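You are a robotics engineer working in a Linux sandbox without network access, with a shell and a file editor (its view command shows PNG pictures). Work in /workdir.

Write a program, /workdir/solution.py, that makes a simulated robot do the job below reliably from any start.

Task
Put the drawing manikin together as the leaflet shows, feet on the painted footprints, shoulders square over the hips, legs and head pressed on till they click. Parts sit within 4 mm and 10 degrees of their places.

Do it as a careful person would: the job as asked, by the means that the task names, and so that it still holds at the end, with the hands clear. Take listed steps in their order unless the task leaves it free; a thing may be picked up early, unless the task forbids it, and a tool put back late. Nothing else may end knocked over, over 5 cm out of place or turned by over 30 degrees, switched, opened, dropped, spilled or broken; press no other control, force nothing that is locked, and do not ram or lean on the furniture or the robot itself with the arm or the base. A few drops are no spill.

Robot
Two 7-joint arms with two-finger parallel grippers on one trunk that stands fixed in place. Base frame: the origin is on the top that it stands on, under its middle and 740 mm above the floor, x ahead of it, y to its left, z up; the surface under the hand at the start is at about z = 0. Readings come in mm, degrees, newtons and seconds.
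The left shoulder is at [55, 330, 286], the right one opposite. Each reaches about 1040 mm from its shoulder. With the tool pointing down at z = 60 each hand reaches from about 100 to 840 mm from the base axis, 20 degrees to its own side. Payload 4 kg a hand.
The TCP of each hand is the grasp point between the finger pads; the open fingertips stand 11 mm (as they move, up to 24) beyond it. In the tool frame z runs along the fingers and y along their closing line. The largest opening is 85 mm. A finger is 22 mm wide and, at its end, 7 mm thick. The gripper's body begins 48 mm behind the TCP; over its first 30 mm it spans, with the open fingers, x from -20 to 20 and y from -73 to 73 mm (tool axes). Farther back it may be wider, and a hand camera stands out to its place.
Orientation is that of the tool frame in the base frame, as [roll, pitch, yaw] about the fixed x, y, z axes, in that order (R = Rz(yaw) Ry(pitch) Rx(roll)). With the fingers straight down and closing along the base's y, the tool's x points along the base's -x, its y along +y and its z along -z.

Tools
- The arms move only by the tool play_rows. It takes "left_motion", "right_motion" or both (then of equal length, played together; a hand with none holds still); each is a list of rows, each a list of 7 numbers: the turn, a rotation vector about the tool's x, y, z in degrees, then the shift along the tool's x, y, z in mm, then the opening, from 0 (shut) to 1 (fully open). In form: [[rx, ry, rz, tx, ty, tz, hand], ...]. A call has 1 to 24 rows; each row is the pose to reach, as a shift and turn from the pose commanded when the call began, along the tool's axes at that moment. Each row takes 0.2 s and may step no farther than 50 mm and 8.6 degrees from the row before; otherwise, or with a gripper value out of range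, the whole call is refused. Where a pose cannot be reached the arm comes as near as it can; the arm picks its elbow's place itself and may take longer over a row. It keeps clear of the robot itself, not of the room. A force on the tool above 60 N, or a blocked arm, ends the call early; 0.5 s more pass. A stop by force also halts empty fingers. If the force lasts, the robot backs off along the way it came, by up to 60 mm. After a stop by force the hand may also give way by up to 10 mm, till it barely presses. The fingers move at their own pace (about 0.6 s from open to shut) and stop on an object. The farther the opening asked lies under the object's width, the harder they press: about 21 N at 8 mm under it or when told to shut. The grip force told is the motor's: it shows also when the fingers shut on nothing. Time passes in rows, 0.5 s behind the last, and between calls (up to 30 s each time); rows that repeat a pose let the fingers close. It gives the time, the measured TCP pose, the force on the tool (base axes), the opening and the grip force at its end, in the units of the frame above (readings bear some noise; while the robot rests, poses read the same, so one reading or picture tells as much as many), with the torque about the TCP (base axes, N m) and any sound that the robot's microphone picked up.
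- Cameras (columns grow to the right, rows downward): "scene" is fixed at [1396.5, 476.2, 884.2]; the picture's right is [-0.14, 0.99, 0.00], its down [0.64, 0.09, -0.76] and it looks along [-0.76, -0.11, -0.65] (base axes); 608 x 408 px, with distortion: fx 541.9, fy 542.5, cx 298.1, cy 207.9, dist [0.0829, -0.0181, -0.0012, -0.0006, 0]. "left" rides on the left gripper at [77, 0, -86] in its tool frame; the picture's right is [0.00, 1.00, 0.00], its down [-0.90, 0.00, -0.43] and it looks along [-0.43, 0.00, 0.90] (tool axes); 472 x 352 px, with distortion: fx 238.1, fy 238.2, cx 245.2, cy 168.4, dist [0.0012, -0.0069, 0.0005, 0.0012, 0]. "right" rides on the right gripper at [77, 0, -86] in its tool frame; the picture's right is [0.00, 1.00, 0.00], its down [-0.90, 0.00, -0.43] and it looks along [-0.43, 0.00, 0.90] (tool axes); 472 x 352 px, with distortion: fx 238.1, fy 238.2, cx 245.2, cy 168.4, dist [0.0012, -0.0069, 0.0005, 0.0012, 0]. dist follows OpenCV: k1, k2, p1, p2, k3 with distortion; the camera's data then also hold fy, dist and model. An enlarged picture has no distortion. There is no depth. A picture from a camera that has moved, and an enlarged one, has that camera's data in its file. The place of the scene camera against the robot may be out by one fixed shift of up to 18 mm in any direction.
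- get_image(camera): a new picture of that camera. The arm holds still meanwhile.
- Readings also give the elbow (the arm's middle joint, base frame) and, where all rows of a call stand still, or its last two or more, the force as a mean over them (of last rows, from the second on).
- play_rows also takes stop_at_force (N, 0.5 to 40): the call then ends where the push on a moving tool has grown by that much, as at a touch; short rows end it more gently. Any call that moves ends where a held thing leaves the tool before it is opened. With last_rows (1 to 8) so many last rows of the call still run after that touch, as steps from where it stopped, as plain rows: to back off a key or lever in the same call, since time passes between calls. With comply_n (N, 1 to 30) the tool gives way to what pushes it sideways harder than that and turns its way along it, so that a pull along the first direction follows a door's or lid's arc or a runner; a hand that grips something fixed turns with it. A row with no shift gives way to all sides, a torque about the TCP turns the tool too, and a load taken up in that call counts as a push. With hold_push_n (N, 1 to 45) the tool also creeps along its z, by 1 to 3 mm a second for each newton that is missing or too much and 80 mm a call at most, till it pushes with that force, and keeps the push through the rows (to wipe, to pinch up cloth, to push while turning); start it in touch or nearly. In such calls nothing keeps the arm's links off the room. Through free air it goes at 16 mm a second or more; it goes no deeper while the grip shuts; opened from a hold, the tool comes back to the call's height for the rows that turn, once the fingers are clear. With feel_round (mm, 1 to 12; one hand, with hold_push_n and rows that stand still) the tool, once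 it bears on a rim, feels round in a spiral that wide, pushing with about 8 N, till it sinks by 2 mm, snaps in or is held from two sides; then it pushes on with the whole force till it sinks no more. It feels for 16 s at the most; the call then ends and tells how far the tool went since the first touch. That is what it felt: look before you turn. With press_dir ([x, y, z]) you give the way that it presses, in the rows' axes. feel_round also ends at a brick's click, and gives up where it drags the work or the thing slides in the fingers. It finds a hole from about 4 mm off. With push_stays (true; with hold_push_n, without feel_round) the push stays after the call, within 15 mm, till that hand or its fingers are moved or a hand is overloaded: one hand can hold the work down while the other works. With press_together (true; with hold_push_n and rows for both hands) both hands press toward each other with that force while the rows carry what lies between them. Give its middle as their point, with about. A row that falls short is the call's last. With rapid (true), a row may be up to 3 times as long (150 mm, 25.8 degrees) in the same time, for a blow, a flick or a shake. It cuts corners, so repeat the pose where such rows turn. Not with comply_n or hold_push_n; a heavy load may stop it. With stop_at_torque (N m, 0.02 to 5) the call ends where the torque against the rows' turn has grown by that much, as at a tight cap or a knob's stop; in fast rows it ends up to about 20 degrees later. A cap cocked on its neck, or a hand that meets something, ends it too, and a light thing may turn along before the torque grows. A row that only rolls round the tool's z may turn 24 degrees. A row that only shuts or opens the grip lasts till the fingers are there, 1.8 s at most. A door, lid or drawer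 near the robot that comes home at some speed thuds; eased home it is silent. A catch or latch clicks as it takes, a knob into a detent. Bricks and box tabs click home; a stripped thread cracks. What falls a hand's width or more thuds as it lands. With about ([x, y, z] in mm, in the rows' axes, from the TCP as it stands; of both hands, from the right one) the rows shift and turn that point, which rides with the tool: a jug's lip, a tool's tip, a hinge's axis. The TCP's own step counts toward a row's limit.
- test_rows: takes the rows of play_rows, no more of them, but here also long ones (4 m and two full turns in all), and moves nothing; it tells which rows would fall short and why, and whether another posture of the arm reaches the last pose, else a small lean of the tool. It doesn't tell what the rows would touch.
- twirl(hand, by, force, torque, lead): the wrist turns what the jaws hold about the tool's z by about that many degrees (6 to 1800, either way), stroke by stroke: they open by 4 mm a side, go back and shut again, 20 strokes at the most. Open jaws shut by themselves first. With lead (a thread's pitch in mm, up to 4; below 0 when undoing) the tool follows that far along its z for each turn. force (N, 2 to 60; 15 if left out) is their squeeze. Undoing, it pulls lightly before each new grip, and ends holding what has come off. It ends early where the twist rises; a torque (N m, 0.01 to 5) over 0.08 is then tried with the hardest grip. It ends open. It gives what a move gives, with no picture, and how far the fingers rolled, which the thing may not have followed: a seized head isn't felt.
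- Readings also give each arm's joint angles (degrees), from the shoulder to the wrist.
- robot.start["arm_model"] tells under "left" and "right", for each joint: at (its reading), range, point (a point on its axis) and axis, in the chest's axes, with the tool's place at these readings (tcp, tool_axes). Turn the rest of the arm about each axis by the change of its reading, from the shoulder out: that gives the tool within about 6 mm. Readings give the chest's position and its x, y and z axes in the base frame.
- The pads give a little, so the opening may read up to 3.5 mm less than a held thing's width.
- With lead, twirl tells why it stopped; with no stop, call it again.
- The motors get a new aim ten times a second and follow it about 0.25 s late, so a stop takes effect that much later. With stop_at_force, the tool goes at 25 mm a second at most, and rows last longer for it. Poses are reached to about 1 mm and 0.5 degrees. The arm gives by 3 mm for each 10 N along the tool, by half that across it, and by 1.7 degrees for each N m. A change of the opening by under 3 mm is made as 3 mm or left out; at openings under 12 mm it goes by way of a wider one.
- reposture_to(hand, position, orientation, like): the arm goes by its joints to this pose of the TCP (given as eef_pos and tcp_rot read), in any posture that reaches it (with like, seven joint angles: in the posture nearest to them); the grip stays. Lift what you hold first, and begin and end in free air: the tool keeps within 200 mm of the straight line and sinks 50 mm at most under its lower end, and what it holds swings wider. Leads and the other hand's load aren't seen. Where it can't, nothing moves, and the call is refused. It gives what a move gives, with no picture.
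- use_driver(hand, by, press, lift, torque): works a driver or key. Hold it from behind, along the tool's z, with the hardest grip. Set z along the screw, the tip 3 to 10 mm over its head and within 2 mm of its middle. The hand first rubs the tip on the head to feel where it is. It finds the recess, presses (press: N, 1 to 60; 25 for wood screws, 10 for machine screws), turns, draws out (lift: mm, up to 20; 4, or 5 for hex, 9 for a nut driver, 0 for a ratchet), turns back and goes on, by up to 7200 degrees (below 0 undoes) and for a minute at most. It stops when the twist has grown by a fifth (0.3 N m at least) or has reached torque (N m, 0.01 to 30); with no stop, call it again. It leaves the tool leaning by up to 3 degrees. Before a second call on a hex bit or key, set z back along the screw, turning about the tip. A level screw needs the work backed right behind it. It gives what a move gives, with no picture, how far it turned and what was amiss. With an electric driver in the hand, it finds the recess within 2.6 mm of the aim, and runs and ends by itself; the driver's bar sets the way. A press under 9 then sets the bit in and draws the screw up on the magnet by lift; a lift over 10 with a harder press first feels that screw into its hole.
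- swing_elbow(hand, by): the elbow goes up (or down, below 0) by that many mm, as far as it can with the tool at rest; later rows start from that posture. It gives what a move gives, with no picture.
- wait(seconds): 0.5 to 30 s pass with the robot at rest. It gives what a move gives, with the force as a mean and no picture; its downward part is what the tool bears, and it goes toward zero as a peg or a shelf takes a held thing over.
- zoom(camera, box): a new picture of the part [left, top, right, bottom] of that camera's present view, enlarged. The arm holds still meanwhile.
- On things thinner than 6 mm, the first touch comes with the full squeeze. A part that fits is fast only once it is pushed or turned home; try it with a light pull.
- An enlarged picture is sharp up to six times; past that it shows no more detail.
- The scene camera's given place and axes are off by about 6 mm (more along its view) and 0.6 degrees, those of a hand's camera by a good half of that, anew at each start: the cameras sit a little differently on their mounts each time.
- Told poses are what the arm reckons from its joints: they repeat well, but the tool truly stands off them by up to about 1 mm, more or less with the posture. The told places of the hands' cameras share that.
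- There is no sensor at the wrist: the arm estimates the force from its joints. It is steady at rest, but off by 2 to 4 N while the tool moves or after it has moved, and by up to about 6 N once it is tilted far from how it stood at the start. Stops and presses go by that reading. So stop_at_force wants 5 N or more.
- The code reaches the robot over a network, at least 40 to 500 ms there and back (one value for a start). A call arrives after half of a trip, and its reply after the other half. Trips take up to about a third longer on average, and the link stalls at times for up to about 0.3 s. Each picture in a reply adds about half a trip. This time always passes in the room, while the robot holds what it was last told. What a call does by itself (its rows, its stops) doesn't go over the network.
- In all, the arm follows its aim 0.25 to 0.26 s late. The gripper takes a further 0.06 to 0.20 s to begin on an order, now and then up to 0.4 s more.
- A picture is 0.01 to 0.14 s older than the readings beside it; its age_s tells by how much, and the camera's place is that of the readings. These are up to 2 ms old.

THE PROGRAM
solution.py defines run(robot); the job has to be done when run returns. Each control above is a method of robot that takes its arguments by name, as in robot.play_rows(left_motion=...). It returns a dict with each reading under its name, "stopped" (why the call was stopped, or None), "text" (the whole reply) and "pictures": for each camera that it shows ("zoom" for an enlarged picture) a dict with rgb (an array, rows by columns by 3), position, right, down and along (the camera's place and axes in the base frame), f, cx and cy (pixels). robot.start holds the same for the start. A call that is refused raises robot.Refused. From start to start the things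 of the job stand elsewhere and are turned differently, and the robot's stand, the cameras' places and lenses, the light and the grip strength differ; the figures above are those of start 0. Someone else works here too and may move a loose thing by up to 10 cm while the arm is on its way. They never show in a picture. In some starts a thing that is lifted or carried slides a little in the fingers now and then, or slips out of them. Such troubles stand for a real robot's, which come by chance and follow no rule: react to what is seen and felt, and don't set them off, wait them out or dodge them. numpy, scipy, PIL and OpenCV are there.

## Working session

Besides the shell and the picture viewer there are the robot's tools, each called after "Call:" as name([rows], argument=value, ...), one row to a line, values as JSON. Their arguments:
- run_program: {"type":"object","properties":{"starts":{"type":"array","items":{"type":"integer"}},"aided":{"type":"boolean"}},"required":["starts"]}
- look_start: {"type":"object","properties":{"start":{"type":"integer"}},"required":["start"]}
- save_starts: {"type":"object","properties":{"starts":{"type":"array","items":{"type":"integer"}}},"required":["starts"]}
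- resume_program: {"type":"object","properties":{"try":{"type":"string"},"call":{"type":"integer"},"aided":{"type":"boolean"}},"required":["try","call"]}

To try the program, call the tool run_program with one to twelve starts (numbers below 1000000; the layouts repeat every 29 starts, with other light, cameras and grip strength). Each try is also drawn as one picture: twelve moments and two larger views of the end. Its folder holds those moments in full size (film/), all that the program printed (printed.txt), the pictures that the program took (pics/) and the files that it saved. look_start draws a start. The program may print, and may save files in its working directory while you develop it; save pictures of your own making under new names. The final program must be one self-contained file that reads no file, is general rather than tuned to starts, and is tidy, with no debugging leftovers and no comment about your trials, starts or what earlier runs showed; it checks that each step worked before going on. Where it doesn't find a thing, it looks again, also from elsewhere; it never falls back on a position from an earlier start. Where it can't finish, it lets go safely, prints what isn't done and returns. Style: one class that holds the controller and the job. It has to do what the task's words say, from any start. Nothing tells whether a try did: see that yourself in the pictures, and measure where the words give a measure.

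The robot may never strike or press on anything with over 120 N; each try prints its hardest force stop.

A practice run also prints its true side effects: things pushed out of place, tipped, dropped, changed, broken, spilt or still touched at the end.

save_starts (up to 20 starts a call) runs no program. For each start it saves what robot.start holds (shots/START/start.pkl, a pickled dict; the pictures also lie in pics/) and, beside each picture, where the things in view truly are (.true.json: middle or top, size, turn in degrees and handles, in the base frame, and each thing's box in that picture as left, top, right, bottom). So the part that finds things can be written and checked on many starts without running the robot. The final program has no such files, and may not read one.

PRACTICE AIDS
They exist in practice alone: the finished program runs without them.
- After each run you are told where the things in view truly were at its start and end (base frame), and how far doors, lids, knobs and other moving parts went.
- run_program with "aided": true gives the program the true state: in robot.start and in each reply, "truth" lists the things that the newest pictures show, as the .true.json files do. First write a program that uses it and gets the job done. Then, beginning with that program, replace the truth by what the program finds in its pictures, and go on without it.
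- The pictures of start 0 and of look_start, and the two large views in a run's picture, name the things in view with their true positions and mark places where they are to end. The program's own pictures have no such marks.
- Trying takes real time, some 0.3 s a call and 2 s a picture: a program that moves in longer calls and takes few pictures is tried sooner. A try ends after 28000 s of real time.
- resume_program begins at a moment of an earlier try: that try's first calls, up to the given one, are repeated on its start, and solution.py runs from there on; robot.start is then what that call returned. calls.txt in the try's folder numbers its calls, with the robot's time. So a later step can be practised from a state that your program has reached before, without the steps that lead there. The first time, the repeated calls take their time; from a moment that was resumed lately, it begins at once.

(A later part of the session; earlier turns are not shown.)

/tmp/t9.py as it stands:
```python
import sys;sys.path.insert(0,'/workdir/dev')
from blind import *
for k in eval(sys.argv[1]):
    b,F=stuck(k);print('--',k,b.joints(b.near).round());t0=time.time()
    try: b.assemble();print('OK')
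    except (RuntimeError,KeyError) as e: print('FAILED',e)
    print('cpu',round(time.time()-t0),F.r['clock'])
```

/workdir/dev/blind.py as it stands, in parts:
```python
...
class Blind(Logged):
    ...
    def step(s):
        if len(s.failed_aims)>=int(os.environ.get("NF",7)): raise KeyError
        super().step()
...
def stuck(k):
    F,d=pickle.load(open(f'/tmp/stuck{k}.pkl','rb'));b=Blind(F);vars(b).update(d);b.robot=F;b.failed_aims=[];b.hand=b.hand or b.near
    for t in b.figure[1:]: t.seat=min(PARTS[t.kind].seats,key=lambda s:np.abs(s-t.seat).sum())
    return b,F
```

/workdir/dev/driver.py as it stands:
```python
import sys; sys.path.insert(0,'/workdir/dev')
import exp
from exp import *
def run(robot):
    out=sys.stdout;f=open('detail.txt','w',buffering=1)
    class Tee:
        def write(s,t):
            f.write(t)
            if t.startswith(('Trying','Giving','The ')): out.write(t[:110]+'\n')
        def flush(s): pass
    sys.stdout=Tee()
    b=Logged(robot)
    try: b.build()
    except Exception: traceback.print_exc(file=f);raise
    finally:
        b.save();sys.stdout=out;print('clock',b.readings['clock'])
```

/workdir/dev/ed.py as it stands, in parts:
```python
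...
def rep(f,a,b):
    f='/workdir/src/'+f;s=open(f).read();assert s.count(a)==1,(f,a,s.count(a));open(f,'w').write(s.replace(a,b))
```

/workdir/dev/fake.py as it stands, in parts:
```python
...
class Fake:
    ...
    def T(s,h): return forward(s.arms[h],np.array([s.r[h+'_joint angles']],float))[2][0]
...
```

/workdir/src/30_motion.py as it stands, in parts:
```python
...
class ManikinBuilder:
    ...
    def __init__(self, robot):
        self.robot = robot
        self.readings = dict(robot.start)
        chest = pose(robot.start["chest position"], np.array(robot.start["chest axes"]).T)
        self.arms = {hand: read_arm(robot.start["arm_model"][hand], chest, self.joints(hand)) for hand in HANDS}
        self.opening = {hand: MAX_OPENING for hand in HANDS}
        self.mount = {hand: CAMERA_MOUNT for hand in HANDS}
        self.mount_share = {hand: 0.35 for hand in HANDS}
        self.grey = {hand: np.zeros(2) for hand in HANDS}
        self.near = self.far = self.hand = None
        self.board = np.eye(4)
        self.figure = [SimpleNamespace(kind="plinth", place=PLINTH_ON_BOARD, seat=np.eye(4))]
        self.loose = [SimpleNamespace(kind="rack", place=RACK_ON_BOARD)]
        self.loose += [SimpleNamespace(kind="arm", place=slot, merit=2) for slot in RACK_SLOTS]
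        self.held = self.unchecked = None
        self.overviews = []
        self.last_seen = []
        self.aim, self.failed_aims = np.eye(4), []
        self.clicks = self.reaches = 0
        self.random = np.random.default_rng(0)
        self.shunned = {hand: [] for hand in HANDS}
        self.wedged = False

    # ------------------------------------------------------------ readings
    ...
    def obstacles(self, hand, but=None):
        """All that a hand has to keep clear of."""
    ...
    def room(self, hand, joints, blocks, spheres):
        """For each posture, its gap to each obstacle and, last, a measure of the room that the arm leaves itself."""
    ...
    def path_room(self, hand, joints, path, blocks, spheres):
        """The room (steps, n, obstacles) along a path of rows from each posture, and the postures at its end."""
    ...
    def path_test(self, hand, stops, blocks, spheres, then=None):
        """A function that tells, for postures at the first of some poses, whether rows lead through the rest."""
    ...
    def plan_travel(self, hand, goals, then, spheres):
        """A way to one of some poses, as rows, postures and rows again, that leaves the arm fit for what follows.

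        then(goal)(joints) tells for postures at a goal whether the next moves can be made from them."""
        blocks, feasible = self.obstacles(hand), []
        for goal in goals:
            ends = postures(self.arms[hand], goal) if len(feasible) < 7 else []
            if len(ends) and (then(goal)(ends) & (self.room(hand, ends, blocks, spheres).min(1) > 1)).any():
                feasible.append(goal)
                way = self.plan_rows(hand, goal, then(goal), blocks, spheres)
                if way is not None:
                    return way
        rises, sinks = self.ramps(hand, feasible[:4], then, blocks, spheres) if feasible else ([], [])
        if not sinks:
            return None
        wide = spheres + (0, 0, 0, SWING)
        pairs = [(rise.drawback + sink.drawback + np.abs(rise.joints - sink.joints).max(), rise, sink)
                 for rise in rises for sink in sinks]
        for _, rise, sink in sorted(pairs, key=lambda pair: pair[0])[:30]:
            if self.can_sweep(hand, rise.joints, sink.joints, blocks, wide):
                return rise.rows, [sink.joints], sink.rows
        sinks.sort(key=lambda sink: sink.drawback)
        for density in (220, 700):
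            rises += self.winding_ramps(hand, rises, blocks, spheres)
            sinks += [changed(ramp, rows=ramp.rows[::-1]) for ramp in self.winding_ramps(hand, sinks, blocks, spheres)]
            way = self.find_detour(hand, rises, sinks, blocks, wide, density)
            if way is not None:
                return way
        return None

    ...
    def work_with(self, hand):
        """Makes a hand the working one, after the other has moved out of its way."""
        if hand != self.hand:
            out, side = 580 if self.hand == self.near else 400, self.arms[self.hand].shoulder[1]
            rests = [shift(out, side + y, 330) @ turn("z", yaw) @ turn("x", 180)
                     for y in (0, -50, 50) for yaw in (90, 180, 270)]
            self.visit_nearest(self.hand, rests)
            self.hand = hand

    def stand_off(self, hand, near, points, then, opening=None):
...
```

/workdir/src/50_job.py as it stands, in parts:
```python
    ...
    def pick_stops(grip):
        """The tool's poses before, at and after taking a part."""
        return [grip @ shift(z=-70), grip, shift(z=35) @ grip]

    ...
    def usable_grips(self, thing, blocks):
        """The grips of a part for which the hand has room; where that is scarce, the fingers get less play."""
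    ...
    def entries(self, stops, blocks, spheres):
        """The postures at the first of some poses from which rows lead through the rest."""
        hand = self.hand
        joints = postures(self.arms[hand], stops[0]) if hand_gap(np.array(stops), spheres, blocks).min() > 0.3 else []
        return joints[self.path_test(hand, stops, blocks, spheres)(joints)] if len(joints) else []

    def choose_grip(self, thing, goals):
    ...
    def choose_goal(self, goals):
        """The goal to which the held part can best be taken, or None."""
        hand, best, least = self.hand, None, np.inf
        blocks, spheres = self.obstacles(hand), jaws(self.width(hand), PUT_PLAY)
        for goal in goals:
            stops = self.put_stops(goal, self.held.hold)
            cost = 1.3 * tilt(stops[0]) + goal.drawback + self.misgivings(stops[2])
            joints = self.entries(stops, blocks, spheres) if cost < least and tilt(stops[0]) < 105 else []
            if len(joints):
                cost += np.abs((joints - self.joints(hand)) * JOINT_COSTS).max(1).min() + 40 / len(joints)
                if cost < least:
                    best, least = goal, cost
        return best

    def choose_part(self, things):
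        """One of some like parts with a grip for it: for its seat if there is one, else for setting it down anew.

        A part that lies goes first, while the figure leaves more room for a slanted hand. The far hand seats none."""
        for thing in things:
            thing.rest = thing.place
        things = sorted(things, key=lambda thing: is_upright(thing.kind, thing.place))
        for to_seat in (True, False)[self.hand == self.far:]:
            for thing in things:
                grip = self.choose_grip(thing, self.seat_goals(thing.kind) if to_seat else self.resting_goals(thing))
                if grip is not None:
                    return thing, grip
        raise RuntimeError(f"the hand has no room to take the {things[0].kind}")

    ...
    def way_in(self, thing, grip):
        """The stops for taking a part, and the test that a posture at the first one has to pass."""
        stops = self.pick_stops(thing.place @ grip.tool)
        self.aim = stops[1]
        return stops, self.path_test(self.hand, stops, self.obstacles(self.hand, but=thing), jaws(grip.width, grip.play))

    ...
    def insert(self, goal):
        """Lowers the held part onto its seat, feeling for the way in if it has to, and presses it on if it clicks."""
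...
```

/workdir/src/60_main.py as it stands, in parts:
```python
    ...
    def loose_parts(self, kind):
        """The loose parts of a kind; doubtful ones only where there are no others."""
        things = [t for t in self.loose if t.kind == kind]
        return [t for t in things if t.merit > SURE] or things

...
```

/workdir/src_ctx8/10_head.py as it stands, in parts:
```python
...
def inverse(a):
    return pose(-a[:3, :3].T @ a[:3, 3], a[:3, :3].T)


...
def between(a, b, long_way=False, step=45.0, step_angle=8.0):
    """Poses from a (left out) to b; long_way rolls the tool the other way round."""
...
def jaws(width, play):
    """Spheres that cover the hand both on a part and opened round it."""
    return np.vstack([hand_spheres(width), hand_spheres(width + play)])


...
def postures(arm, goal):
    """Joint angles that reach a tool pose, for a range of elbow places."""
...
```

```bash
cd /workdir && export OMP_NUM_THREADS=1; cat > /tmp/t13.py <<'EOF'
import sys;sys.path.insert(0,'/workdir/dev')
from blind import *
class Dbg(Blind):
    def can_sweep(s,h,a,b,B,sp):
        r=super().can_sweep(h,a,b,B,sp)
        if s.on and not r:
            R=s.room(h,np.linspace(a,b,20),B,sp).min(0);print('   X',a.round(),b.round(),R.min().round(),R.argmin(),len(R))
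        return r
    def find_detour(s,hand,rises,sinks,*a):
        print(np.unique(np.array([k.joints for k in sinks])//40*40,axis=0))
        s.on=1;w=super().find_detour(hand,rises,sinks,*a);return w
b,F=stuck(11);b.__class__=Dbg;b.on=0
try: b.step();print('OK')
except RuntimeError as e: print(e)
EOF
python3 /tmp/t13.py | cut -c1-150
```

```text
grip leg None; [[ 160.  -80. -160.    0.  -40.   40.  120.]
 [ 160.  -80. -160.    0.  -40.   40.  160.]
 [ 160.  -80. -160.    0.  -40.   80.  160.]
 [ 160.  -80. -160.    0.  120. -120.  -40.]
 [ 160.  -80. -160.    0.  120.  -80.  -40.]
 [ 160.  -80. -160.    0.  160. -120.  -40.]
 [ 160.  -80. -160.    0.  160.  -80.  -40.]
 [ 160.  -80. -160.   40.  -40.   40.  160.]
 [ 160.  -80. -160.   40.  120.  -80.  -40.]
 [ 160.  -80. -160.   40.  160.  -80.  -40.]
 [ 160.  -40. -160.    0.  -40.   80.  160.]
 [ 160.  -40. -160.    0.  160. -120.  -40.]
 [ 160.  -40. -160.   40.  -40.   40.  160.]
 [ 160.  -40. -160.   40.  120.  -80.  -40.]
 [ 160.  -40. -160.   40.  120.  -80.    0.]
 [ 160.  -40. -160.   40.  160.  -80.    0.]
 [ 160.  -40. -160.   80.  -40.   40.  160.]
 [ 160.  -40. -160.   80.  160.  -80.    0.]]
[[ 160.  -80. -160.    0.  -40.   40.  120.]
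 [ 160.  -80. -160.    0.  -40.   40.  160.]
 [ 160.  -80. -160.    0.  -40.   80.  160.]
 [ 160.  -80. -160.    0.  120. -120.  -40.]
 [ 160.  -80. -160.    0.  120.  -80.  -40.]
 [ 160.  -80. -160.    0.  160. -120.  -40.]
 [ 160.  -80. -160.    0.  160.  -80.  -40.]
 [ 160.  -80. -160.   40.  -40.   40.  160.]
 [ 160.  -80. -160.   40.  120.  -80.  -40.]
 [ 160.  -80. -160.   40.  160.  -80.  -40.]
 [ 160.  -40. -160.    0.  -40.   80.  160.]
 [ 160.  -40. -160.    0.  160. -120.  -40.]
 [ 160.  -40. -160.   40.  -40.   40.  160.]
 [ 160.  -40. -160.   40.  -40.   80.  120.]
 [ 160.  -40. -160.   40.  -40.   80.  160.]
 [ 160.  -40. -160.   40.  120.  -80.  -40.]
 [ 160.  -40. -160.   40.  120.  -80.    0.]
 [ 160.  -40. -160.   40.  160.  -80.    0.]
 [ 160.  -40. -160.   80.  -40.   40.  120.]
 [ 160.  -40. -160.   80.  -40.   40.  160.]
 [ 160.  -40. -160.   80.  -40.   80.  160.]
 [ 160.  -40. -160.   80.  160.  -80.    0.]]
   X [ -91.  -34.  -42.   99.   21.  -41. -146.] [ -64.  -32.  -57.  101.   50.  -57. -136.] -16.0 1 58
   X [ 30. -26.   0. 123. 165. -74.   0.] [ 90. -29.   0. 124. 165. -77.   0.] 1.0 9 58
   X [166. -48. -48. 121. 146. -94. -89.] [ 161.  -45. -137.   66.  151.  -79.  -24.] -43.0 31 58
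   X [ 90. -29.   0. 124. 165. -77.   0.] [166. -48. -48. 121. 146. -94. -89.] -8.0 11 58
   X [ -57.  -29.    0.  129.    0.   44. -150.] [ -29.  -30.  -25.  128.   72.  -34. -126.] 23.0 10 58
   X [ 90. -26.   0. 123. 165. -74.   0.] [166. -48. -48. 121. 146. -94. -89.] -9.0 11 58
   X [166. -48. -48. 121. 146. -94. -89.] [ 164.  -36. -125.   68.  151.  -89.   24.] -33.0 16 58
   X [ 115.  -38.  -14.  120.   -1.   75. -149.] [ 164.  -43.  -47.  113.  -30.   98. -130.] 2.0 9 58
   X [ 158.  -43.  -95.  104.  -44.   77. -144.] [ 163.  -42. -100.   64.  -43.  103. -119.] -4.0 31 58
   X [ 164.  -43.  -47.  113.  -30.   98. -130.] [ 158.  -43.  -95.  104.  -44.   77. -144.] -49.0 16 58
   X [ 45. -26.   0. 123.   0.  83.   0.] [  87.  -28.    0.  119.    0.   84. -103.] 7.0 9 58
   X [164. -31. -93.  96. -36.  89.  91.] [ 167.  -39. -105.   69.  -37.   97.   66.] 8.0 31 58
   X [104. -29. -44. 139. -22.  65.  78.] [161. -25. -77. 140. -32.  51.  80.] -25.0 9 58
   X [161. -25. -77. 140. -32.  51.  80.] [164. -31. -93.  96. -36.  89.  91.] -53.0 16 58
   X [ 45. -26.   0. 123.   0.  83.   0.] [ 85. -27. -16. 128.  -7.  79.  87.] 3.0 9 58
   X [ 162.  -46.  -45.  133.  -36.   89. -155.] [ 158.  -43.  -95.  104.  -44.   77. -144.] -52.0 16 58
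   X [ 158.  -43.  -95.  104.  -44.   77. -144.] [ 166.  -31. -128.   78.   -6.   35.  -59.] -34.0 15 58
   X [ 115.  -38.  -14.  120.   -1.   75. -149.] [ 162.  -46.  -45.  133.  -36.   89. -155.] -3.0 57 58
   X [ 45. -26.   0. 123.   0.  62.   0.] [  87.  -28.    0.  119.    0.   84. -103.] 7.0 9 58
   X [166. -48. -48. 121. 146. -94. -89.] [ 151.  -26. -128.   88.  159.  -76.   94.] -53.0 16 58
   X [ 30. -26.   0. 123. 165. -74.   0.] [105. -29.   0. 124. 165. -77.   0.] 4.0 9 58
   X [ 151.  -26. -128.   88.  159.  -76.   94.] [ 165.  -30. -152.   71.  157.  -64.    1.] -31.0 31 58
   X [105. -29.   0. 124. 165. -77.   0.] [166. -48. -48. 121. 146. -94. -89.] -4.0 9 58
   X [-87. -32. -29. 114.  -9.  67. -71.] [ -54.  -35.  -24.   97.   -8.   11. -108.] -10.0 1 58
plan stand_off ['leg'] None 16; the arm finds no way there
```

```bash
cd /workdir && export OMP_NUM_THREADS=1; cat > /tmp/t13.py <<'EOF'
import sys;sys.path.insert(0,'/workdir/dev')
from blind import *
b,F=stuck(11);h=b.near;arm=b.arms[h];print(arm.limits.T)
t,g=b.choose_part(b.loose_parts('leg'));stops,_=b.way_in(t,g);print(g.cost,(inverse(b.board)@stops[1]).round(2))
B=b.obstacles(h,but=t);sp=jaws(g.width,g.play)
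Q=postures(arm,stops[0]);path=[p for a,c in zip(stops,stops[1:]) for p in between(a,c,step=30)]
R,E=b.path_room(h,Q,path,B,sp);R=R.min(0)
for q,r in zip(Q,R): print(q.round(),r.min().round(),r.argmin())
EOF
python3 /tmp/t13.py | cut -c1-150
```

```text
[[-175. -126. -175.    2. -175. -117. -175.]
 [ 175.    0.  175.  145.  175.  117.  175.]]
grip leg None; 351.6781834399376 [[   1.     0.    -0.3 -443.8]
 [   0.    -1.    -0.   -12. ]
 [  -0.3    0.    -1.    27.6]
 [   0.     0.     0.     1. ]]
[ 170.  -67. -139.   42.  -35.   64.  170.] 2.0 24
[ 167.  -65. -153.   42.  -21.   61.  165.] 0.0 24
[ 162.  -63. -167.   43.   -7.   60.  160.] -2.0 24
[154. -63. 166.  43.  22.  60. 148.] -6.0 24
[150. -65. 152.  44.  36.  63. 142.] -9.0 24
[146. -67. 139.  44.  49.  66. 138.] -11.0 24
[144. -70. 126.  44.  62.  70. 134.] -13.0 24
[142. -74. 114.  44.  74.  75. 132.] -17.0 24
[141. -78. 102.  44.  85.  80. 130.] -22.0 24
[ 170.  -67. -139.   42.  145.  -64.  -10.] 2.0 24
[ 167.  -65. -153.   42.  159.  -61.  -15.] 0.0 24
[ 163.  -63. -167.   43.  173.  -60.  -20.] -7.0 50
[ 154.  -63.  166.   43. -158.  -60.  -32.] -6.0 24
[ 150.  -65.  152.   44. -144.  -63.  -38.] -9.0 24
[ 146.  -67.  139.   44. -131.  -66.  -43.] -11.0 24
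[ 144.  -70.  126.   44. -118.  -70.  -46.] -13.0 24
[ 142.  -74.  114.   44. -106.  -75.  -49.] -17.0 24
[141. -78. 102.  45. -95. -80. -50.] -22.0 24
```

```bash
cd /workdir && export OMP_NUM_THREADS=1; NF=14 python3 /tmp/t9.py "[11]" 2>&1 | cut -c1-300; cat > /tmp/t13.py <<'EOF'
import sys;sys.path.insert(0,'/workdir/dev')
from blind import *
b,F=stuck(11);h=b.near;arm=b.arms[h]
t=b.loose_parts('leg')[0];B=b.obstacles(h,but=t);G=b.usable_grips(t,B);print(len(G));seen=set()
for g in sorted(G,key=lambda g:g.drawback):
    k=np.round(g.site,2).tobytes()
    if k in seen: continue
    seen.add(k);P=t.place@g.tool;E=b.entries(b.pick_stops(P),B,jaws(g.width,g.play))
    if len(E): print(round(g.drawback),(inverse(b.board)@P)[:3,[0,2,3]].T.round(1).tolist(),sorted(set((int(q[0]),int(q[2])) for q in E))[::2])
EOF
python3 /tmp/t13.py | cut -c1-250
```

```text
-- 11 [-135.  -56.  -78.  106.  -55.   91. -160.]
grip leg None; plan stand_off ['leg'] None 14; Trying again: the arm finds no way there.
grip leg None; plan stand_off ['leg'] None 14; Trying again: the arm finds no way there.
grip leg None; plan stand_off ['leg'] None 15; Trying again: the arm finds no way there.
grip leg None; plan stand_off ['leg'] None 10; Trying again: the arm finds no way there.
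grip leg None; plan stand_off ['leg'] None 11; Trying again: the arm finds no way there.
grip leg None; plan stand_off ['leg'] None 11; Trying again: the arm finds no way there.
grip leg None; plan stand_off ['leg'] None 12; Trying again: the arm finds no way there.
grip leg None; grip leg None; FAKE set down leg [-121.1   26.    18.9] [ 0. -1.  0.]
plan stand_off ['leg'] 5 9; FAKE seated leg [ 0.  0. -1.] -0.0
FAKE seated hips [-0.  0. -1.] 0.0
grip ball (194, 15); plan stand_off ['ball'] None 12; Trying again: the arm finds no way there.
plan stand_off ['ball'] None 14; Trying again: the arm finds no way there.
plan stand_off ['ball'] None 11; Trying again: the arm finds no way there.
plan stand_off ['ball'] None 11; Trying again: the arm finds no way there.
plan stand_off ['ball'] None 10; Trying again: the arm finds no way there.
plan stand_off ['ball'] None 12; Trying again: the arm finds no way there.
plan stand_off ['ball'] None 11; Trying again: the arm finds no way there.
plan stand_off ['ball'] None 11; Trying again: the arm finds no way there.
FAKE seated ball [ 0.  0. -1.] 30.0
FAKE seated chest [-0. -0. -1.] 0.0
FAKE seated arm [-0. -0. -1.] 0.0
FAKE seated arm [-0. -0. -1.] 0.0
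FAKE seated neck [ 0. -0. -1.] 120.0
FAKE seated head [-0. -0. -1.] -150.0
OK
cpu 276 368.9
204
20 [[0.9, 0.0, -0.5], [-0.5, -0.0, -0.9], [-501.5, -12.0, 26.8]] [(170, -152)]
20 [[-0.9, -0.0, 0.5], [-0.5, 0.0, -0.9], [-501.5, -12.0, 26.8]] [(170, -152)]
45 [[1.0, 0.0, -0.3], [-0.3, -0.0, -1.0], [-443.8, -12.0, 27.6]] [(166, -152)]
45 [[0.9, 0.0, -0.5], [-0.5, -0.0, -0.9], [-439.4, -12.0, 25.6]] [(168, -166)]
45 [[-0.9, -0.0, 0.5], [-0.5, 0.0, -0.9], [-439.4, -12.0, 25.6]] [(168, -166)]
45 [[-1.0, -0.0, 0.3], [-0.3, 0.0, -1.0], [-443.8, -12.0, 27.6]] [(166, -152)]
52 [[-0.7, -0.0, 0.7], [-0.7, 0.0, -0.7], [-434.6, -12.0, 23.7]] [(-163, -123), (-157, -101)]
59 [[0.9, -0.1, -0.5], [-0.5, -0.2, -0.8], [-504.2, -7.1, 29.5]] [(164, -151)]
59 [[-0.9, 0.1, 0.5], [-0.5, -0.2, -0.8], [-504.2, -7.1, 29.5]] [(164, -151)]
73 [[1.0, -0.1, -0.3], [-0.3, -0.3, -0.9], [-442.9, -6.6, 30.2]] [(166, -137)]
73 [[-1.0, 0.1, 0.3], [-0.3, -0.3, -0.9], [-442.9, -6.6, 30.2]] [(166, -137)]
105 [[0.9, -0.1, -0.5], [-0.5, -0.2, -0.8], [-441.1, -6.6, 30.0]] [(161, -165)]
105 [[-0.7, -0.2, 0.7], [-0.7, 0.2, -0.7], [-436.0, -16.7, 27.3]] [(-161, -126), (-154, -102), (164, 166)]
105 [[-0.7, 0.2, 0.7], [-0.7, -0.2, -0.7], [-436.0, -7.3, 27.3]] [(-164, -111), (167, -166)]
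105 [[-0.9, 0.1, 0.5], [-0.5, -0.2, -0.8], [-441.1, -6.6, 30.0]] [(161, -165)]
108 [[0.7, 0.0, -0.7], [-0.7, -0.0, -0.7], [-439.5, -12.0, 28.7]] [(-163, -123), (-157, -101)]
129 [[0.7, -0.2, -0.7], [-0.7, -0.2, -0.7], [-438.0, -6.7, 29.4]] [(-164, -111), (166, -166)]
129 [[0.7, 0.2, -0.7], [-0.7, 0.2, -0.7], [-438.0, -17.3, 29.4]] [(-161, -126), (-155, -102), (164, 166)]
```

```bash
cd /workdir && cat > /tmp/e1.py <<'EOF'
import sys,re;sys.path.insert(0,'/workdir/dev')
from ed import *
rep('30_motion.py','''            if way is not None:
                return way
        return None

    # ------------------------------------------------------------ motion''','''            if way is not None:
                return way
        self.cut_off = [sink.joints[:3] for sink in sinks]
        return None

    # ------------------------------------------------------------ motion''')
rep('30_motion.py','''        self.wedged = False
''','''        self.cut_off = []
        self.wedged = False
''')
rep('30_motion.py','''            self.hand = hand
''','''            self.hand, self.cut_off = hand, []
''')
rep('50_job.py','''        """The postures at the first of some poses from which rows lead through the rest."""
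''','''        """The postures at the first of some poses from which rows lead through the rest.

        Those are left out that are like the last ones to which no way was found."""
''')
rep('50_job.py','''        return joints[self.path_test(hand, stops, blocks, spheres)(joints)] if len(joints) else []
''','''        if len(joints) and self.cut_off:
            joints = joints[cdist(joints[:, :3], self.cut_off, "chebyshev").min(1) > 20]
        return joints[self.path_test(hand, stops, blocks, spheres)(joints)] if len(joints) else []
''')
rep('50_job.py','''        raise RuntimeError(f"the hand has no room to take''','''        self.cut_off = []
        raise RuntimeError(f"the hand has no room to take''')
rep('50_job.py','''                    best, least = goal, cost
        return best
''','''                    best, least = goal, cost
        if best is None:
            self.cut_off = []
        return best
''')
EOF
python3 /tmp/e1.py; export OMP_NUM_THREADS=1; NF=14 python3 /tmp/t9.py "[11]" 2>&1 | cut -c1-300 & (python3 dev/fake.py 8 > /tmp/f8.txt 2>&1; tail -5 /tmp/f8.txt | cut -c1-200; grep -E "Trying|FAKE|Giving" /tmp/f8.txt | cut -c1-150); wait
```

```text
-- 11 [-135.  -56.  -78.  106.  -55.   91. -160.]
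grip leg None; plan stand_off ['leg'] None 10; Trying again: the arm finds no way there.
grip leg None; grip leg None; FAKE set down leg [-121.1   26.    18.9] [ 0. -1.  0.]
FAKE seated leg [ 0.  0. -1.] -0.0
FAKE seated hips [-0.  0. -1.] 0.0
grip ball (194, 15); plan stand_off ['ball'] None 12; Trying again: the arm finds no way there.
plan stand_off ['ball'] None 11; Trying again: the arm finds no way there.
plan stand_off ['ball'] None 11; Trying again: the arm finds no way there.
FAKE seated ball [ 0.  0. -1.] 30.0
FAKE seated chest [-0. -0. -1.] 0.0
FAKE seated arm [-0. -0. -1.] 0.0
FAKE seated arm [-0. -0. -1.] 0.0
FAKE seated neck [ 0. -0. -1.] 120.0
FAKE seated head [-0. -0. -1.] -150.0
OK
cpu 129 368.2
       fit measure_seat 123 ['chest', 'neck'] [ 0. -0.  0.] [ 0.   0.  -0.1] 0.95
       fit inspect 123 ['head'] [0.1 0.1 0.2] [-0.1 -0.  -1.5] 0.9
The manikin is put together.
 398.1 play r 5  [ 561.2 -454.   341.2] q [-163  -48  -92   61  -51  107 -130] F [0. 0. 0.] w 33.2811784504533 0.0 ['']
FAKE END clock 398.1 cpu 170 seated 9
FAKE seated leg [-0.1 -0.2 -1.3] 0.4
FAKE seated leg [-0.2  0.1 -1.4] 0.8
FAKE seated hips [ 0.1  0.  -0.9] 0.1
Trying again: the ball is not where it was.
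FAKE seated ball [-0.2 -0.  -0.6] 159.8
FAKE seated chest [ 0.1  0.1 -0.7] 0.4
FAKE seated arm [ 0.6  0.1 -1.4] 0.4
FAKE seated arm [-0.1  0.1 -1.1] -0.0
Trying again: can't tell how the neck sits in the fingers.
Trying again: can't tell how the neck sits in the fingers.
Trying again: can't tell how the neck sits in the fingers.
FAKE set down neck [-162.6  105.9   17.5] [ 0.4  0.9 -0. ]
FAKE seated neck [-0.  -0.   3.1] 15.9
FAKE seated head [-0.  -0.  -0.8] -126.8
FAKE END clock 398.1 cpu 170 seated 9
```

```bash
cd /workdir && cat > /tmp/e1.py <<'EOF'
import sys,re;sys.path.insert(0,'/workdir/dev')
from ed import *
rep('30_motion.py','self.cut_off = [sink.joints[:3] for sink in sinks]','self.cut_off += [sink.joints[:3:2] for sink in sinks]')
rep('50_job.py','cdist(joints[:, :3], self.cut_off, "chebyshev").min(1) > 20','cdist(joints[:, :3:2], self.cut_off, "chebyshev").min(1) > 20')
rep('50_job.py','Those are left out that are like the last ones to which no way was found.','Those are left out whose upper arm stands as in a posture to which no way was found.')
EOF
python3 /tmp/e1.py; grep -n -A32 "grip neck" /tmp/f8.txt | head -90 | cut -c1-190; cat dev/look.py; tail -5 dev/fake.py
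```

```text
246:===== grip neck 72 ('cost', 234, 'width', 15, 'at', array([ 7.5, 17.4, -4.9]), 'z', array([-0.3, -0.8,  0.5]), 'y', array([-0.9,  0.4, -0. ]), 'tilt', 31) 1.3
247- 294.4 play r 5  [ 457.8 -376.1  440. ] q [-146  -24 -106   67  -24  105  -13] F [0. 0. 0.] w 25.050056235638184 0.0 ['']
248- 298.1 repo r 0  [ 506.7 -291.8  292.8] q [-127  -20 -125   95   -3   60  -28] F [0. 0. 0.] w 25.050056235638184 0.0 ['']
249- 301.8 repo r 0  [427.4 -70.7 190. ] q [-109  -17 -145  124   17   15  -43] F [0. 0. 0.] w 25.050056235638184 0.0 ['']
250- 303.4 play r 4  [427.4 -70.7 101.3] q [-113  -31 -147  130   14   -5  -45] F [0. 0. 0.] w 25.050056235638184 0.0 ['']
251- 304.6 play r 2  [427.4 -70.7 101.3] q [-113  -31 -147  130   14   -5  -45] F [0. 0. 0.] w 29.0 0.0 ['']
252-       identify 100 [ 130. -187.    8.] ['neck'] -> ('neck', array([ 130. , -186.9,    7.5]), [0.38, 0.92, -0.01], 1.89) 0.7
253-       fit confirm 101 ['neck'] [-0.1  0.1  0.3] [-0.  -0.2  1.3] 1.0
254:===== grip neck 72 ('cost', 220, 'width', 15, 'at', array([ 7.2, 17.5, -4.9]), 'z', array([-0.3, -0.8,  0.5]), 'y', array([-0.9,  0.4, -0. ]), 'tilt', 30) 0.7
255- 306.9 play r 3  [ 447.5 -112.    87.7] q [-126  -31 -153  132   19   -8  -42] F [0. 0. 0.] w 29.0 0.0 ['']
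256-       fit confirm 102 ['neck'] [ 0.  -0.  -0.1] [-0.1 -0.1  0.1] 1.0
257- 311.0 play r 15 {'stop_at_force': 9} [ 481.3 -105.2   26.7] q [-130  -43 -155  128   19  -17  -43] F [0. 0. 0.] w 29.0 0.0 ['']
258- 312.0 play r 1  [ 481.3 -105.2   26.7] q [-130  -43 -155  128   19  -17  -43] F [0. 0. 0.] w 14.2744990379109 0.0 ['']
259- 313.8 play r 5  [ 481.3 -105.2   61.7] q [-131  -37 -156  127   21  -10  -43] F [0. 0. 0.] w 14.2744990379109 0.0 ['']
260- 318.4 play r 19  [ 379.4 -309.9  340.5] q [-128  -21 -166  105   44   92   46] F [0. 0. 0.] w 14.2744990379109 0.0 ['']
261-       fit measure_hold 103 ['neck'] [ 0.2 -0.  -0.3] [-0.   0.2  0. ] 0.0
262-       fit measure_hold 103 ['neck'] [ 0.2 -0.  -0.3] [-0.   0.2  0. ] 0.0
263-       fit measure_hold 103 ['neck'] [ 0.4 -0.  -0.5] [-0.   0.3  0. ] 0.0
264-Trying again: can't tell how the neck sits in the fingers.
265- 320.5 play r 5  [ 438.1 -285.2  340.5] q [-125  -13 -170  117   60   75   53] F [0. 0. 0.] w 14.2744990379109 0.0 ['']
266-       fit measure_hold 104 ['neck'] [ 0.2 -0.  -0.3] [-0.   0.2  0. ] 0.0
267-       fit measure_hold 104 ['neck'] [ 0.2  0.  -0.3] [-0.   0.2 -0. ] 0.0
268-       fit measure_hold 104 ['neck'] [ 0.4 -0.  -0.5] [-0.   0.3  0. ] 0.0
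269-Trying again: can't tell how the neck sits in the fingers.
270- 323.4 play r 9  [ 405.5 -289.7  340.5] q [-138  -37 -160   79   30  110   46] F [0. 0. 0.] w 14.2744990379109 0.0 ['']
271-       fit measure_hold 105 ['neck'] [ 0.2 -0.  -0.3] [-0.   0.2  0. ] 0.0
272-       fit measure_hold 105 ['neck'] [ 0.2  0.  -0.3] [-0.   0.2 -0. ] 0.0
273-       fit measure_hold 105 ['neck'] [ 0.4 -0.  -0.5] [-0.   0.3  0. ] 0.0
274-Trying again: can't tell how the neck sits in the fingers.
275- 327.7 play r 16  [ 468.8 -436.6  319.3] q [-142  -34 -127   82   12   82  -45] F [0. 0. 0.] w 14.2744990379109 0.0 ['']
276- 331.7 play r 16  [ 496.5 -500.8   64.6] q [-155  -56 -127   97  -17   46  -83] F [0. 0. 0.] w 14.2744990379109 0.0 ['']
277- 334.7 play r 11 {'stop_at_force': 6} [ 496.5 -500.8   33.6] q [-156  -59 -129   97  -19   43  -84] F [0. 0. 0.] w 14.2744990379109 0.0 ['']
278-FAKE set down neck [-162.6  105.9   17.5] [ 0.4  0.9 -0. ]
279- 335.7 play r 1  [ 496.5 -500.8   33.6] q [-156  -59 -129   97  -19   43  -84] F [0. 0. 0.] w 21.2744990379109 0.0 ['']
280- 337.3 play r 4  [ 505.1 -475.1   81.4] q [-152  -55 -125   95  -17   51  -86] F [0. 0. 0.] w 21.2744990379109 0.0 ['']
281:===== grip neck 72 ('cost', 246, 'width', 15, 'at', array([  5.5,  13.3, -10.9]), 'z', array([-0.2, -0.5,  0.9]), 'y', array([-0.9,  0.4, -0. ]), 'tilt', 60) 2.4
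282- 339.1 play r 5  [ 568.4 -428.1   82.5] q [-143  -80 -117   66   -7   77 -106] F [0. 0. 0.] w 21.2744990379109 0.0 ['']
283- 340.3 play r 2  [ 568.4 -428.1   82.5] q [-143  -80 -117   66   -7   77 -106] F [0. 0. 0.] w 29.0 0.0 ['']
284-       identify 107 [-160.  100.   18.] ['neck'] -> ('neck', array([-160. ,   99.8,   17.7]), [0.38, 0.92, -0.01], 1.91) 0.7
285-       fit confirm 108 ['neck'] [0.1 0.1 0.2] [-0.2 -0.  -0.8] 1.0
286:===== grip neck 72 ('cost', 238, 'width', 15, 'at', array([  5.6,  13.3, -10.9]), 'z', array([-0.2, -0.5,  0.9]), 'y', array([-0.9,  0.4, -0. ]), 'tilt', 60) 2.0
287- 342.6 play r 3  [ 517.9 -437.6   67.9] q [-138  -79 -118   79   -7   68 -106] F [0. 0. 0.] w 29.0 0.0 ['']
288-       fit confirm 109 ['neck'] [-0.1 -0.2 -0.2] [-0.  -0.2  0. ] 1.0
289- 346.7 play r 15 {'stop_at_force': 9} [ 498.4 -495.    32.2] q [-141  -82 -119   86   -9   57 -105] F [0. 0. 0.] w 29.0 0.0 ['']
290- 347.7 play r 1  [ 498.4 -495.    32.2] q [-141  -82 -119   86   -9   57 -105] F [0. 0. 0.] w 14.279462242351798 0.0 ['']
291- 349.5 play r 5  [ 498.4 -495.    67.2] q [-141  -78 -117   87   -7   59 -103] F [0. 0. 0.] w 14.279462242351798 0.0 ['']
292- 351.9 play r 8  [ 498.4 -495.   310. ] q [-138  -57 -105   80    6   75  -90] F [0. 0. 0.] w 14.279462242351798 0.0 ['']
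293- 354.5 repo r 0  [ 397.4 -415.1  330.1] q [-121  -41  -77   96  -21   82  -85] F [0. 0. 0.] w 14.279462242351798 0.0 ['']
294- 357.1 repo r 0  [ 384.2 -327.2  370. ] q [-104  -24  -49  112  -48   89  -81] F [0. 0. 0.] w 14.279462242351798 0.0 ['']
295- 358.3 play r 2  [ 384.2 -327.2  346.6] q [-105  -24  -52  115  -49   85  -79] F [0. 0. 0.] w 14.279462242351798 0.0 ['']
296-       fit measure_hold 110 ['neck'] [ 0.1 -0.  -0.1] [ 0.  0. -0.] 1.0
297-       fit measure_seat 111 ['chest'] [ 0.6  0.5 -0.3] [-0.1 -0.1  0.1] 0.99
298- 360.3 play r 3  [ 418.1 -357.2  331.2] q [-117  -15  -70  112  -46   75  -82] F [0. 0. 0.] w 14.279462242351798 0.0 ['']
299-       fit measure_hold 112 ['neck'] [ 0.   0.  -0.1] [-0.   0.   0.1] 1.0
300-       fit measure_seat 113 ['chest'] [-0.1 -0.2 -0.2] [ 0.  -0.  -0.1] 0.99
301-       fit measure_seat 113 ['chest'] [-0.  0.  0.] [-0.  0. -0.] 1.0
302- 362.9 play r 6 {'stop_at_force': 8} [ 418.4 -357.2  309. ] q [-120  -14  -75  116  -46   71  -80] F [0. 0. 0.] w 14.279462242351798 0.0 ['']
303- 366.1 play r 12 {'stop_at_force': 7} [ 418.4 -357.2  285.7] q [-126  -13  -83  119  -48   67  -77] F [0. 0. 0.] w 14.279462242351798 0.0 ['']
304-FAKE seated neck [-0.  -0.   3.1] 15.9
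305- 367.1 play r 1  [ 418.4 -357.2  285.7] q [-126  -13  -83  119  -48   67  -77] F [0. 0. 0.] w 21.279462242351798 0.0 ['']
306- 368.7 play r 4  [ 396.7 -374.1  333.4] q [-114  -14  -64  113  -44   77  -79] F [0. 0. 0.] w 21.279462242351798 0.0 ['']
307-       fit measure_seat 114 ['chest'] [0.  0.1 0.1] [-0.  0. -0.] 0.99
308-       fit inspect 114 ['neck'] [ 0.  0. -0.] [-0.4  0.1 -0.1] 1.0
309-===== grip head 12 ('cost', 27, 'width', 27, 'at', array([ 0. , -0. , 27.9]), 'z', array([-0.,  0., -1.]), 'y', array([-0.5,  0.9,  0. ]), 'tilt', 0) 1.7
310- 371.2 play r 7  [ 305.4 -247.1  123.3] q [-105  -51  -81  134  -55   70  -94] F [0. 0. 0.] w 21.279462242351798 0.0 ['']
311- 372.4 play r 2  [ 305.4 -247.1  123.3] q [-105  -51  -81  134  -55   70  -94] F [0. 0. 0.] w 41.0 0.0 ['']
312-       identify 116 [116.  58.  30.] ['head'] -> ('head', array([116.1,  58.4,  30.2]), [-0.0, 0.0, 1.0], 1.93) 0.1
313-       fit confirm 117 ['head'] [-0.1 -0.   0.1] [-0.   0.   0.2] 0.9
314-===== grip head 12 ('cost', 20, 'width', 27, 'at', array([ 0. , -0. , 27.9]), 'z', array([-0.,  0., -1.]), 'y', array([-0.5,  0.9,  0. ]), 'tilt', 0) 1.7
315- 374.7 play r 3  [ 327.8 -286.   108.6] q [-117  -50  -87  133  -57   66  -86] F [0. 0. 0.] w 41.0 0.0 ['']
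316-       fit confirm 118 ['head'] [ 0.2 -0.  -0.3] [-0.   0.  -0.1] 0.9
317- 378.8 play r 15 {'stop_at_force': 9} [ 327.9 -286.    38.3] q [-124  -58  -99  137  -72   61  -76] F [0. 0. 0.] w 41.0 0.0 ['']
318- 379.8 play r 1  [ 327.9 -286.    38.3] q [-124  -58  -99  137  -72   61  -76] F [0. 0. 0.] w 26.281178450453293 0.0 ['']
"""draw logged things on logged pictures: look.py run:idx[:kinds] ..."""
from d2 import *
ims=[];C={}
for a in sys.argv[1:]:
    r,i,*k=a.split(':');r=glob.glob(f'/workdir/runs/{r}')[0];L=C.get(r) or C.setdefault(r,pickle.load(open(r+'/log.pkl','rb')));p=L[int(i)]
    sel=[n for n,t in enumerate(p['things']) if k and t[0] in k[0].split(',') and (len(k)<2 or t[2]==k[1])]
    v=lview(p,sel);items=[(joined([SimpleNamespace(kind=p['things'][n][0],place=p['things'][n][1]) for n in sel]),np.eye(4))] if sel else []
    ims.append(draw(v,items,tag=a+(' %.2f'%agreement([v],*items[0]) if sel else '')))
sheet(ims,3)
    opt=dict(a.split('=') for a in sys.argv[2:]);F=Fake(int(sys.argv[1]),opt.get('slip','').split(','),[a for a in opt.get('lying','').split(',') if a],int(opt.get('seed',0)))
    os.chdir('/tmp');b=Logged(F);t0=time.time()
    try: b.build()
    finally: b.save()
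    print('FAKE END clock',F.r['clock'],'cpu',round(time.time()-t0),'seated',sum(bool(F.seat_of(t)) for t in F.things if t.kind in PARTS))
```

```bash
cd /workdir && mkdir -p runs/900_fake8 && cp /tmp/log.pkl runs/900_fake8/ && cd dev && python3 look.py '900*:103:neck:held' '900*:110:neck:held' '900*:103' && cat ../src/20_vision.py
```

```text
# ---------------------------------------------------------------- pictures

# How warmth and brightness tend to drop across the outline of each tone.
EDGE_SIGNS = {"light": (1, 0), "dark": (1, -0.5), "steel": (-0.5, 0), "black": (0, -1), "white": (-1, 1),
              "grey": (-1, 0), "hole": (0, -1), "crease": (0, 0)}


def tints(colours):
    """Log ratios of red to green and of green to blue."""
    return -np.diff(np.log(colours + 4), axis=-1)


def read_view(picture, camera):
    """A picture with its camera's pose; hiders and load will list what stands in the way."""
    image = cv2.GaussianBlur(picture["rgb"].astype(np.float32), (0, 0), 0.8)
    return SimpleNamespace(image=image, camera=camera, f=picture["f"], centre=np.array([picture["cx"], picture["cy"]]),
                           size=np.array(image.shape[1::-1]), hiders=[], load=[])


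def shrunk(view, factor):
    image = cv2.resize(view.image, None, fx=factor, fy=factor, interpolation=cv2.INTER_AREA)
    return changed(view, image=image, f=view.f * factor, centre=(view.centre + 0.5) * factor - 0.5,
                   size=np.array(image.shape[1::-1]))


def project(view, points):
    """Pixels and depths of points."""
    local = (points - view.camera[:3, 3]) @ view.camera[:3, :3]
    depth = np.maximum(local[..., 2], 1.0)
    return local[..., :2] / depth[..., None] * view.f + view.centre, depth


def on_level(view, pixels, height):
    """The points at a height that show at some pixels."""
    rays = (pixels - view.centre) / view.f @ view.camera[:3, :2].T + view.camera[:3, 2]
    return view.camera[:3, 3] + rays * (height - view.camera[2, 3]) / np.minimum(rays[..., 2:], -0.05)


def in_frame(view, pixels, border=0.0):
    return ((pixels >= border) & (pixels <= view.size - 1 - border)).all(-1)


def sample(image, pixels):
    """Values of an image at a two-dimensional array of pixels."""
    return cv2.remap(image, pixels.astype(np.float32), None, cv2.INTER_LINEAR, borderMode=cv2.BORDER_REPLICATE)


def hidden(view, points, body, place, grow):
    """Which points a body, grown by so much, hides from the camera."""
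    back = inverse(place)
    eye, points = apply(back, view.camera[:3, 3]), apply(back, points)
    result, rays = np.zeros(len(points), bool), unit(points - eye)
    for piece in body.pieces:
        middle = piece.points.mean(0)
        reach = np.linalg.norm(piece.points - middle, axis=1).max() + abs(grow)
        open_ones = np.flatnonzero(~result & (np.linalg.norm(np.cross(rays, middle - eye), axis=1) < reach))
        slope = (points[open_ones] - eye) @ piece.planes[:, :3].T
        slope[np.abs(slope) < 1e-9] = 1e-9
        crossing = (grow - piece.planes[:, 3] - piece.planes[:, :3] @ eye) / slope
        enters = np.where(slope < 0, crossing, 0.0).max(1)
        result[open_ones] = enters < np.where(slope > 0, crossing, 1.0).min(1)
    return result


def in_sight(view, points):
    """Which points are in the picture and behind nothing else that is known."""
    pixels, depth = project(view, points)
    seen = in_frame(view, pixels, 3) & (depth > 20)
    for body, place, grow in view.hiders:
        seen[seen] = ~hidden(view, points[seen], body, place, grow)
    return seen


def outline(view, body, place, spacing=1.0):
    """Points on the edges that a body shows, with their pixels, outward normals and piece or mark."""
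    found, lifts = [], [np.zeros(3)] * len(body.pieces) + [place[:3, :3] @ m.lift for m in body.marks]
    for owner, item in enumerate(body.pieces + body.marks):
        loop = apply(place, item.points)
        pixels, depth = project(view, loop)
        order = cv2.convexHull(pixels.astype(np.float32), returnPoints=False)[:, 0]
        loop, pixels, depth = (a[np.r_[order, order[0]]] for a in (loop, pixels, depth))
        sides = np.diff(pixels, axis=0)
        run = np.r_[0, np.cumsum(np.linalg.norm(sides, axis=1) + 1e-6)]
        step = max(3.0, spacing * view.f / depth.mean(), run[-1] / 250)
        stops = np.arange(step / 2, run[-1], step)
        side = np.searchsorted(run, stops) - 1
        share = (stops - run[side]) / np.diff(run)[side]
        share = share * depth[side] / (share * depth[side] + (1 - share) * depth[side + 1])
        points = loop[side] + share[:, None] * (loop[side + 1] - loop[side])
        normals, plain = unit(sides[side])[:, ::-1] * (1, -1), np.ones(len(side), bool)
        if lifts[owner].any():
            sunk = project(view, points + lifts[owner])[0] - project(view, points)[0]
            plain = (sunk * normals).sum(1) > -1.2 * view.f / depth.mean()
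            plain &= unit(view.camera[:3, 3] - loop[0]) @ unit(lifts[owner]) > 0.3
        found.append(np.column_stack([points, normals, np.full(len(side), owner)])[plain])
    found = np.vstack(found)
    found = found[in_sight(view, found[:, :3])]
    found = found[~hidden(view, found[:, :3] + np.array(lifts)[found[:, 5].astype(int)], body, place, -0.15)]
    pixels, depth = project(view, found[:, :3])
    owners, signs = found[:, 5].astype(int), np.array([EDGE_SIGNS[item.tone] for item in body.pieces + body.marks])
    return SimpleNamespace(points=found[:, :3], pixels=pixels, normals=found[:, 3:5], owners=owners,
                           signs=signs[owners], scale=view.f / depth)


def find_edges(view, line, reach):
    """For outline points, how many mm outward the best edge within reach lies, and how far to trust it."""
    span = max(2.5, reach * np.median(line.scale))
    step = max(0.5, span / 14)
    offsets = np.arange(-np.ceil(span / step) - 2, np.ceil(span / step) + 3) * step
    across = line.pixels[:, None] + offsets[:, None] * line.normals[:, None]
    sideways = line.normals[:, None, ::-1] * (1.5, -1.5)
    colours = sum(sample(view.image, across + s * sideways) for s in (-1, 0, 1)) / 3
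    drop = colours[:, :-4] - colours[:, 4:] if step < 0.8 else colours[:, 1:-3] - colours[:, 3:-1]
    drop /= 25 + colours.mean((1, 2), keepdims=True)
    tint = tints(colours + 8)
    fading = tint[:, :-4] - tint[:, 4:]
    contrast = np.hypot(np.abs(drop).mean(2), 1.5 * np.linalg.norm(fading, axis=2))
    expected = line.signs[:, :1] * (fading @ (1, 0.5)) / 0.06 + line.signs[:, 1:] * drop.mean(2) / 0.15
    fitting = (1 + np.clip(expected, -0.85, 2))[:, 1:-1]
    offsets, inner = offsets[3:-3], contrast[:, 1:-1]
    peaks = (inner >= contrast[:, :-2]) & (inner >= contrast[:, 2:])
    merit = peaks * np.sqrt(inner) * fitting * np.exp(-0.5 * (offsets / span) ** 2)
    best, rows = merit.argmax(1), np.arange(len(merit))
    before, top, after = (contrast[rows, best + i] for i in range(3))
    fine = np.clip(0.5 * (after - before) / np.maximum(2 * top - before - after, 1e-6), -0.5, 0.5)
    misses = (offsets[best] + fine * step) / line.scale
    trust = peaks.any(1) * np.clip(top / 0.12 - 0.25, 0, 1) * np.minimum(fitting[rows, best] / 2, 1)
    return misses, trust * in_sight(view, line.points + misses[:, None] * line.normals @ view.camera[:3, :2].T)


def edge_equations(view, body, place, reach):
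    """Weighted outline points: how each one's edge moves as the point does, and how far it has to."""
    line = outline(view, body, place, max(1.0, reach / 2))
    if len(line.points) < 3:
        return np.empty((0, 3)), np.empty((0, 3)), np.empty(0)
    misses, trust = find_edges(view, line, reach)
    slant = ((line.pixels - view.centre) * line.normals).sum(1) / view.f
    pulls = np.column_stack([line.normals, -slant]) @ view.camera[:3, :3].T
    blur = np.hypot(0.12, 0.5 / line.scale)
    weights = np.sqrt(trust) / (1 + (misses / np.maximum(blur, reach / 3)) ** 2) / (3 * blur)
    return line.points, pulls * weights[:, None], misses * weights


def fit(views, body, pivot, doubt, widest=4.0, start=None):
    """The motion that lays a body's outline on the edges in the pictures, sought at first so many mm round it.

    doubt tells how far (mm, degrees) the body may be out along and about the axes of the pose pivot."""
    stiffness = 1 / (np.array(doubt, float) * ((1,) * 3 + (np.pi / 180,) * 3)) ** 2
    pivot = squared(pivot)
    moved = np.eye(4) if start is None else inverse(pivot) @ start @ pivot
    for reach in [*np.geomspace(widest, 0.5, int(3 * np.log(widest / 0.5)) + 2), 0.5]:
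        place = pivot @ moved @ inverse(pivot)
        numbers = np.r_[moved[:3, 3], Rotation.from_matrix(moved[:3, :3]).as_rotvec()]
        points, pulls, misses = map(np.concatenate, zip(*(edge_equations(v, body, place, reach) for v in views)))
        pulls = pulls @ pivot[:3, :3]
        rows = np.hstack([pulls, np.cross(apply(inverse(pivot), points) - moved[:3, 3], pulls)])
        step = np.linalg.solve(rows.T @ rows + np.diag(stiffness), rows.T @ misses - stiffness * numbers)
        moved = pose(moved[:3, 3] + step[:3], Rotation.from_rotvec(step[3:]).as_matrix() @ moved[:3, :3])
    return squared(pivot @ moved @ inverse(pivot))


def agreement(views, body, place):
    """The least share of a body's outline that lies on edges, over the views that show enough of it."""
    shares = []
    for view in views:
        line = outline(view, body, place)
        each = np.maximum(1.0, 3 / line.scale)
        if each.sum() > 25:
            misses, trust = find_edges(view, line, 1.2)
            shares.append(each @ ((trust > 0.15) & (np.abs(misses) < np.hypot(0.45, 0.9 / line.scale))) / each.sum())
    return min(shares, default=0.0)


def best_fit(views, body, pivot, doubt, reach, enough):
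    """As fit, but tried anew from all round the result till the agreement, which it also tells, is enough."""
    nudges = 1.5 * np.vstack([np.diag(doubt), -np.diag(doubt)])
    nudges = pivot @ motions(nudges[np.abs(nudges).max(1) > 3.5]) @ inverse(pivot)
    best, starts = (np.eye(4), -1.0), [np.eye(4)]
    while best[1] < enough and starts:
        fits = [fit(views, body, pivot, doubt, reach, start) for start in starts]
        moved, share = max(((m, agreement(views, body, m)) for m in fits), key=lambda pair: pair[1])
        if share < best[1] + 0.04:
            break
        best, starts = (moved, share), [moved @ nudge for nudge in nudges]
    return best
```

View /tmp/a.png

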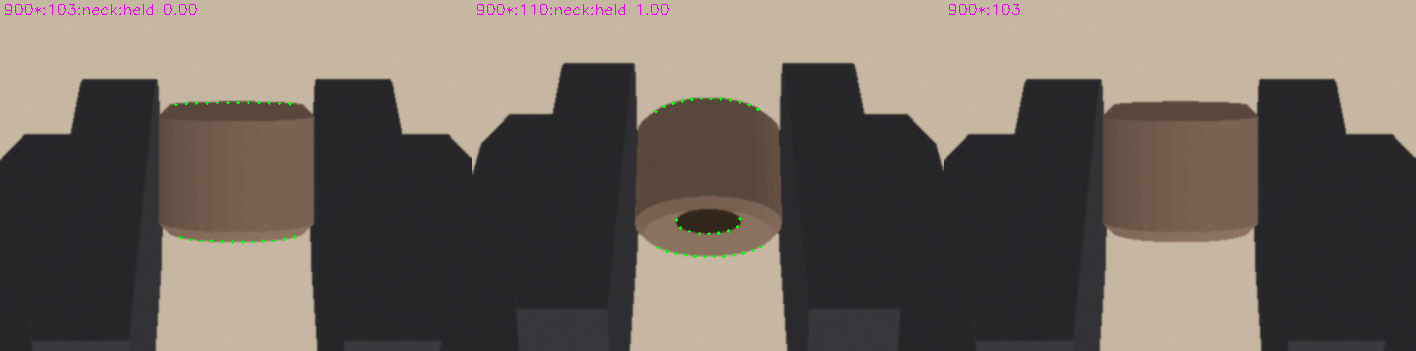

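```bash
cd /workdir && sed -i 's/if each.sum() > 25:/if each.sum() > 17:/' src/20_vision.py && cp dev/driver.py solution.py && python3 -c "
for s in range(174,174+29): print(s,s%29,end=' | ')"; cat dev/state.py | head -30
```

```text
174 0 | 175 1 | 176 2 | 177 3 | 178 4 | 179 5 | 180 6 | 181 7 | 182 8 | 183 9 | 184 10 | 185 11 | 186 12 | 187 13 | 188 14 | 189 15 | 190 16 | 191 17 | 192 18 | 193 19 | 194 20 | 195 21 | 196 22 | 197 23 | 198 24 | 199 25 | 200 26 | 201 27 | 202 28 | """rebuild a builder from a log entry"""
from fake import *
def rebuild(run,i,start=None,joints=None):
    L=pickle.load(open(f'/workdir/runs/{run}/log.pkl','rb'));p=L[i];k=int(run.split('start')[1])
    F=Fake(start if start is not None else (k if os.path.exists(f'/workdir/shots/{k}') else k%29));b=Logged(F)
    for h in HANDS:
        q=np.array((joints or {}).get(h,p.get('joints',{}).get(h,F.r[h+'_joint angles'])),float)
        if not(joints and h in joints): q=approach(b.arms[h],q[None],p['tool'][h],8)[0][0]
        F.r[h+'_grip_width']=p['width'][h];b.opening[h]=p['width'][h];b.readings.update(F.put(h,q,0))
    b.board=p['board'];b.near,b.far=HANDS if b.board[1,3]>0 else HANDS[::-1]
    b.loose=[SimpleNamespace(kind=a,place=P) for a,P,w in p['things'] if w=='loose']
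    b.figure=[SimpleNamespace(kind=a,place=P,seat=np.eye(4)) for a,P,w in p['things'] if w=='figure']
    for t in b.figure[1:]: t.seat=min(PARTS[t.kind].seats,key=lambda s:apart(b.figure[0].place@s,t.place)[0])
    return b,F,L
```

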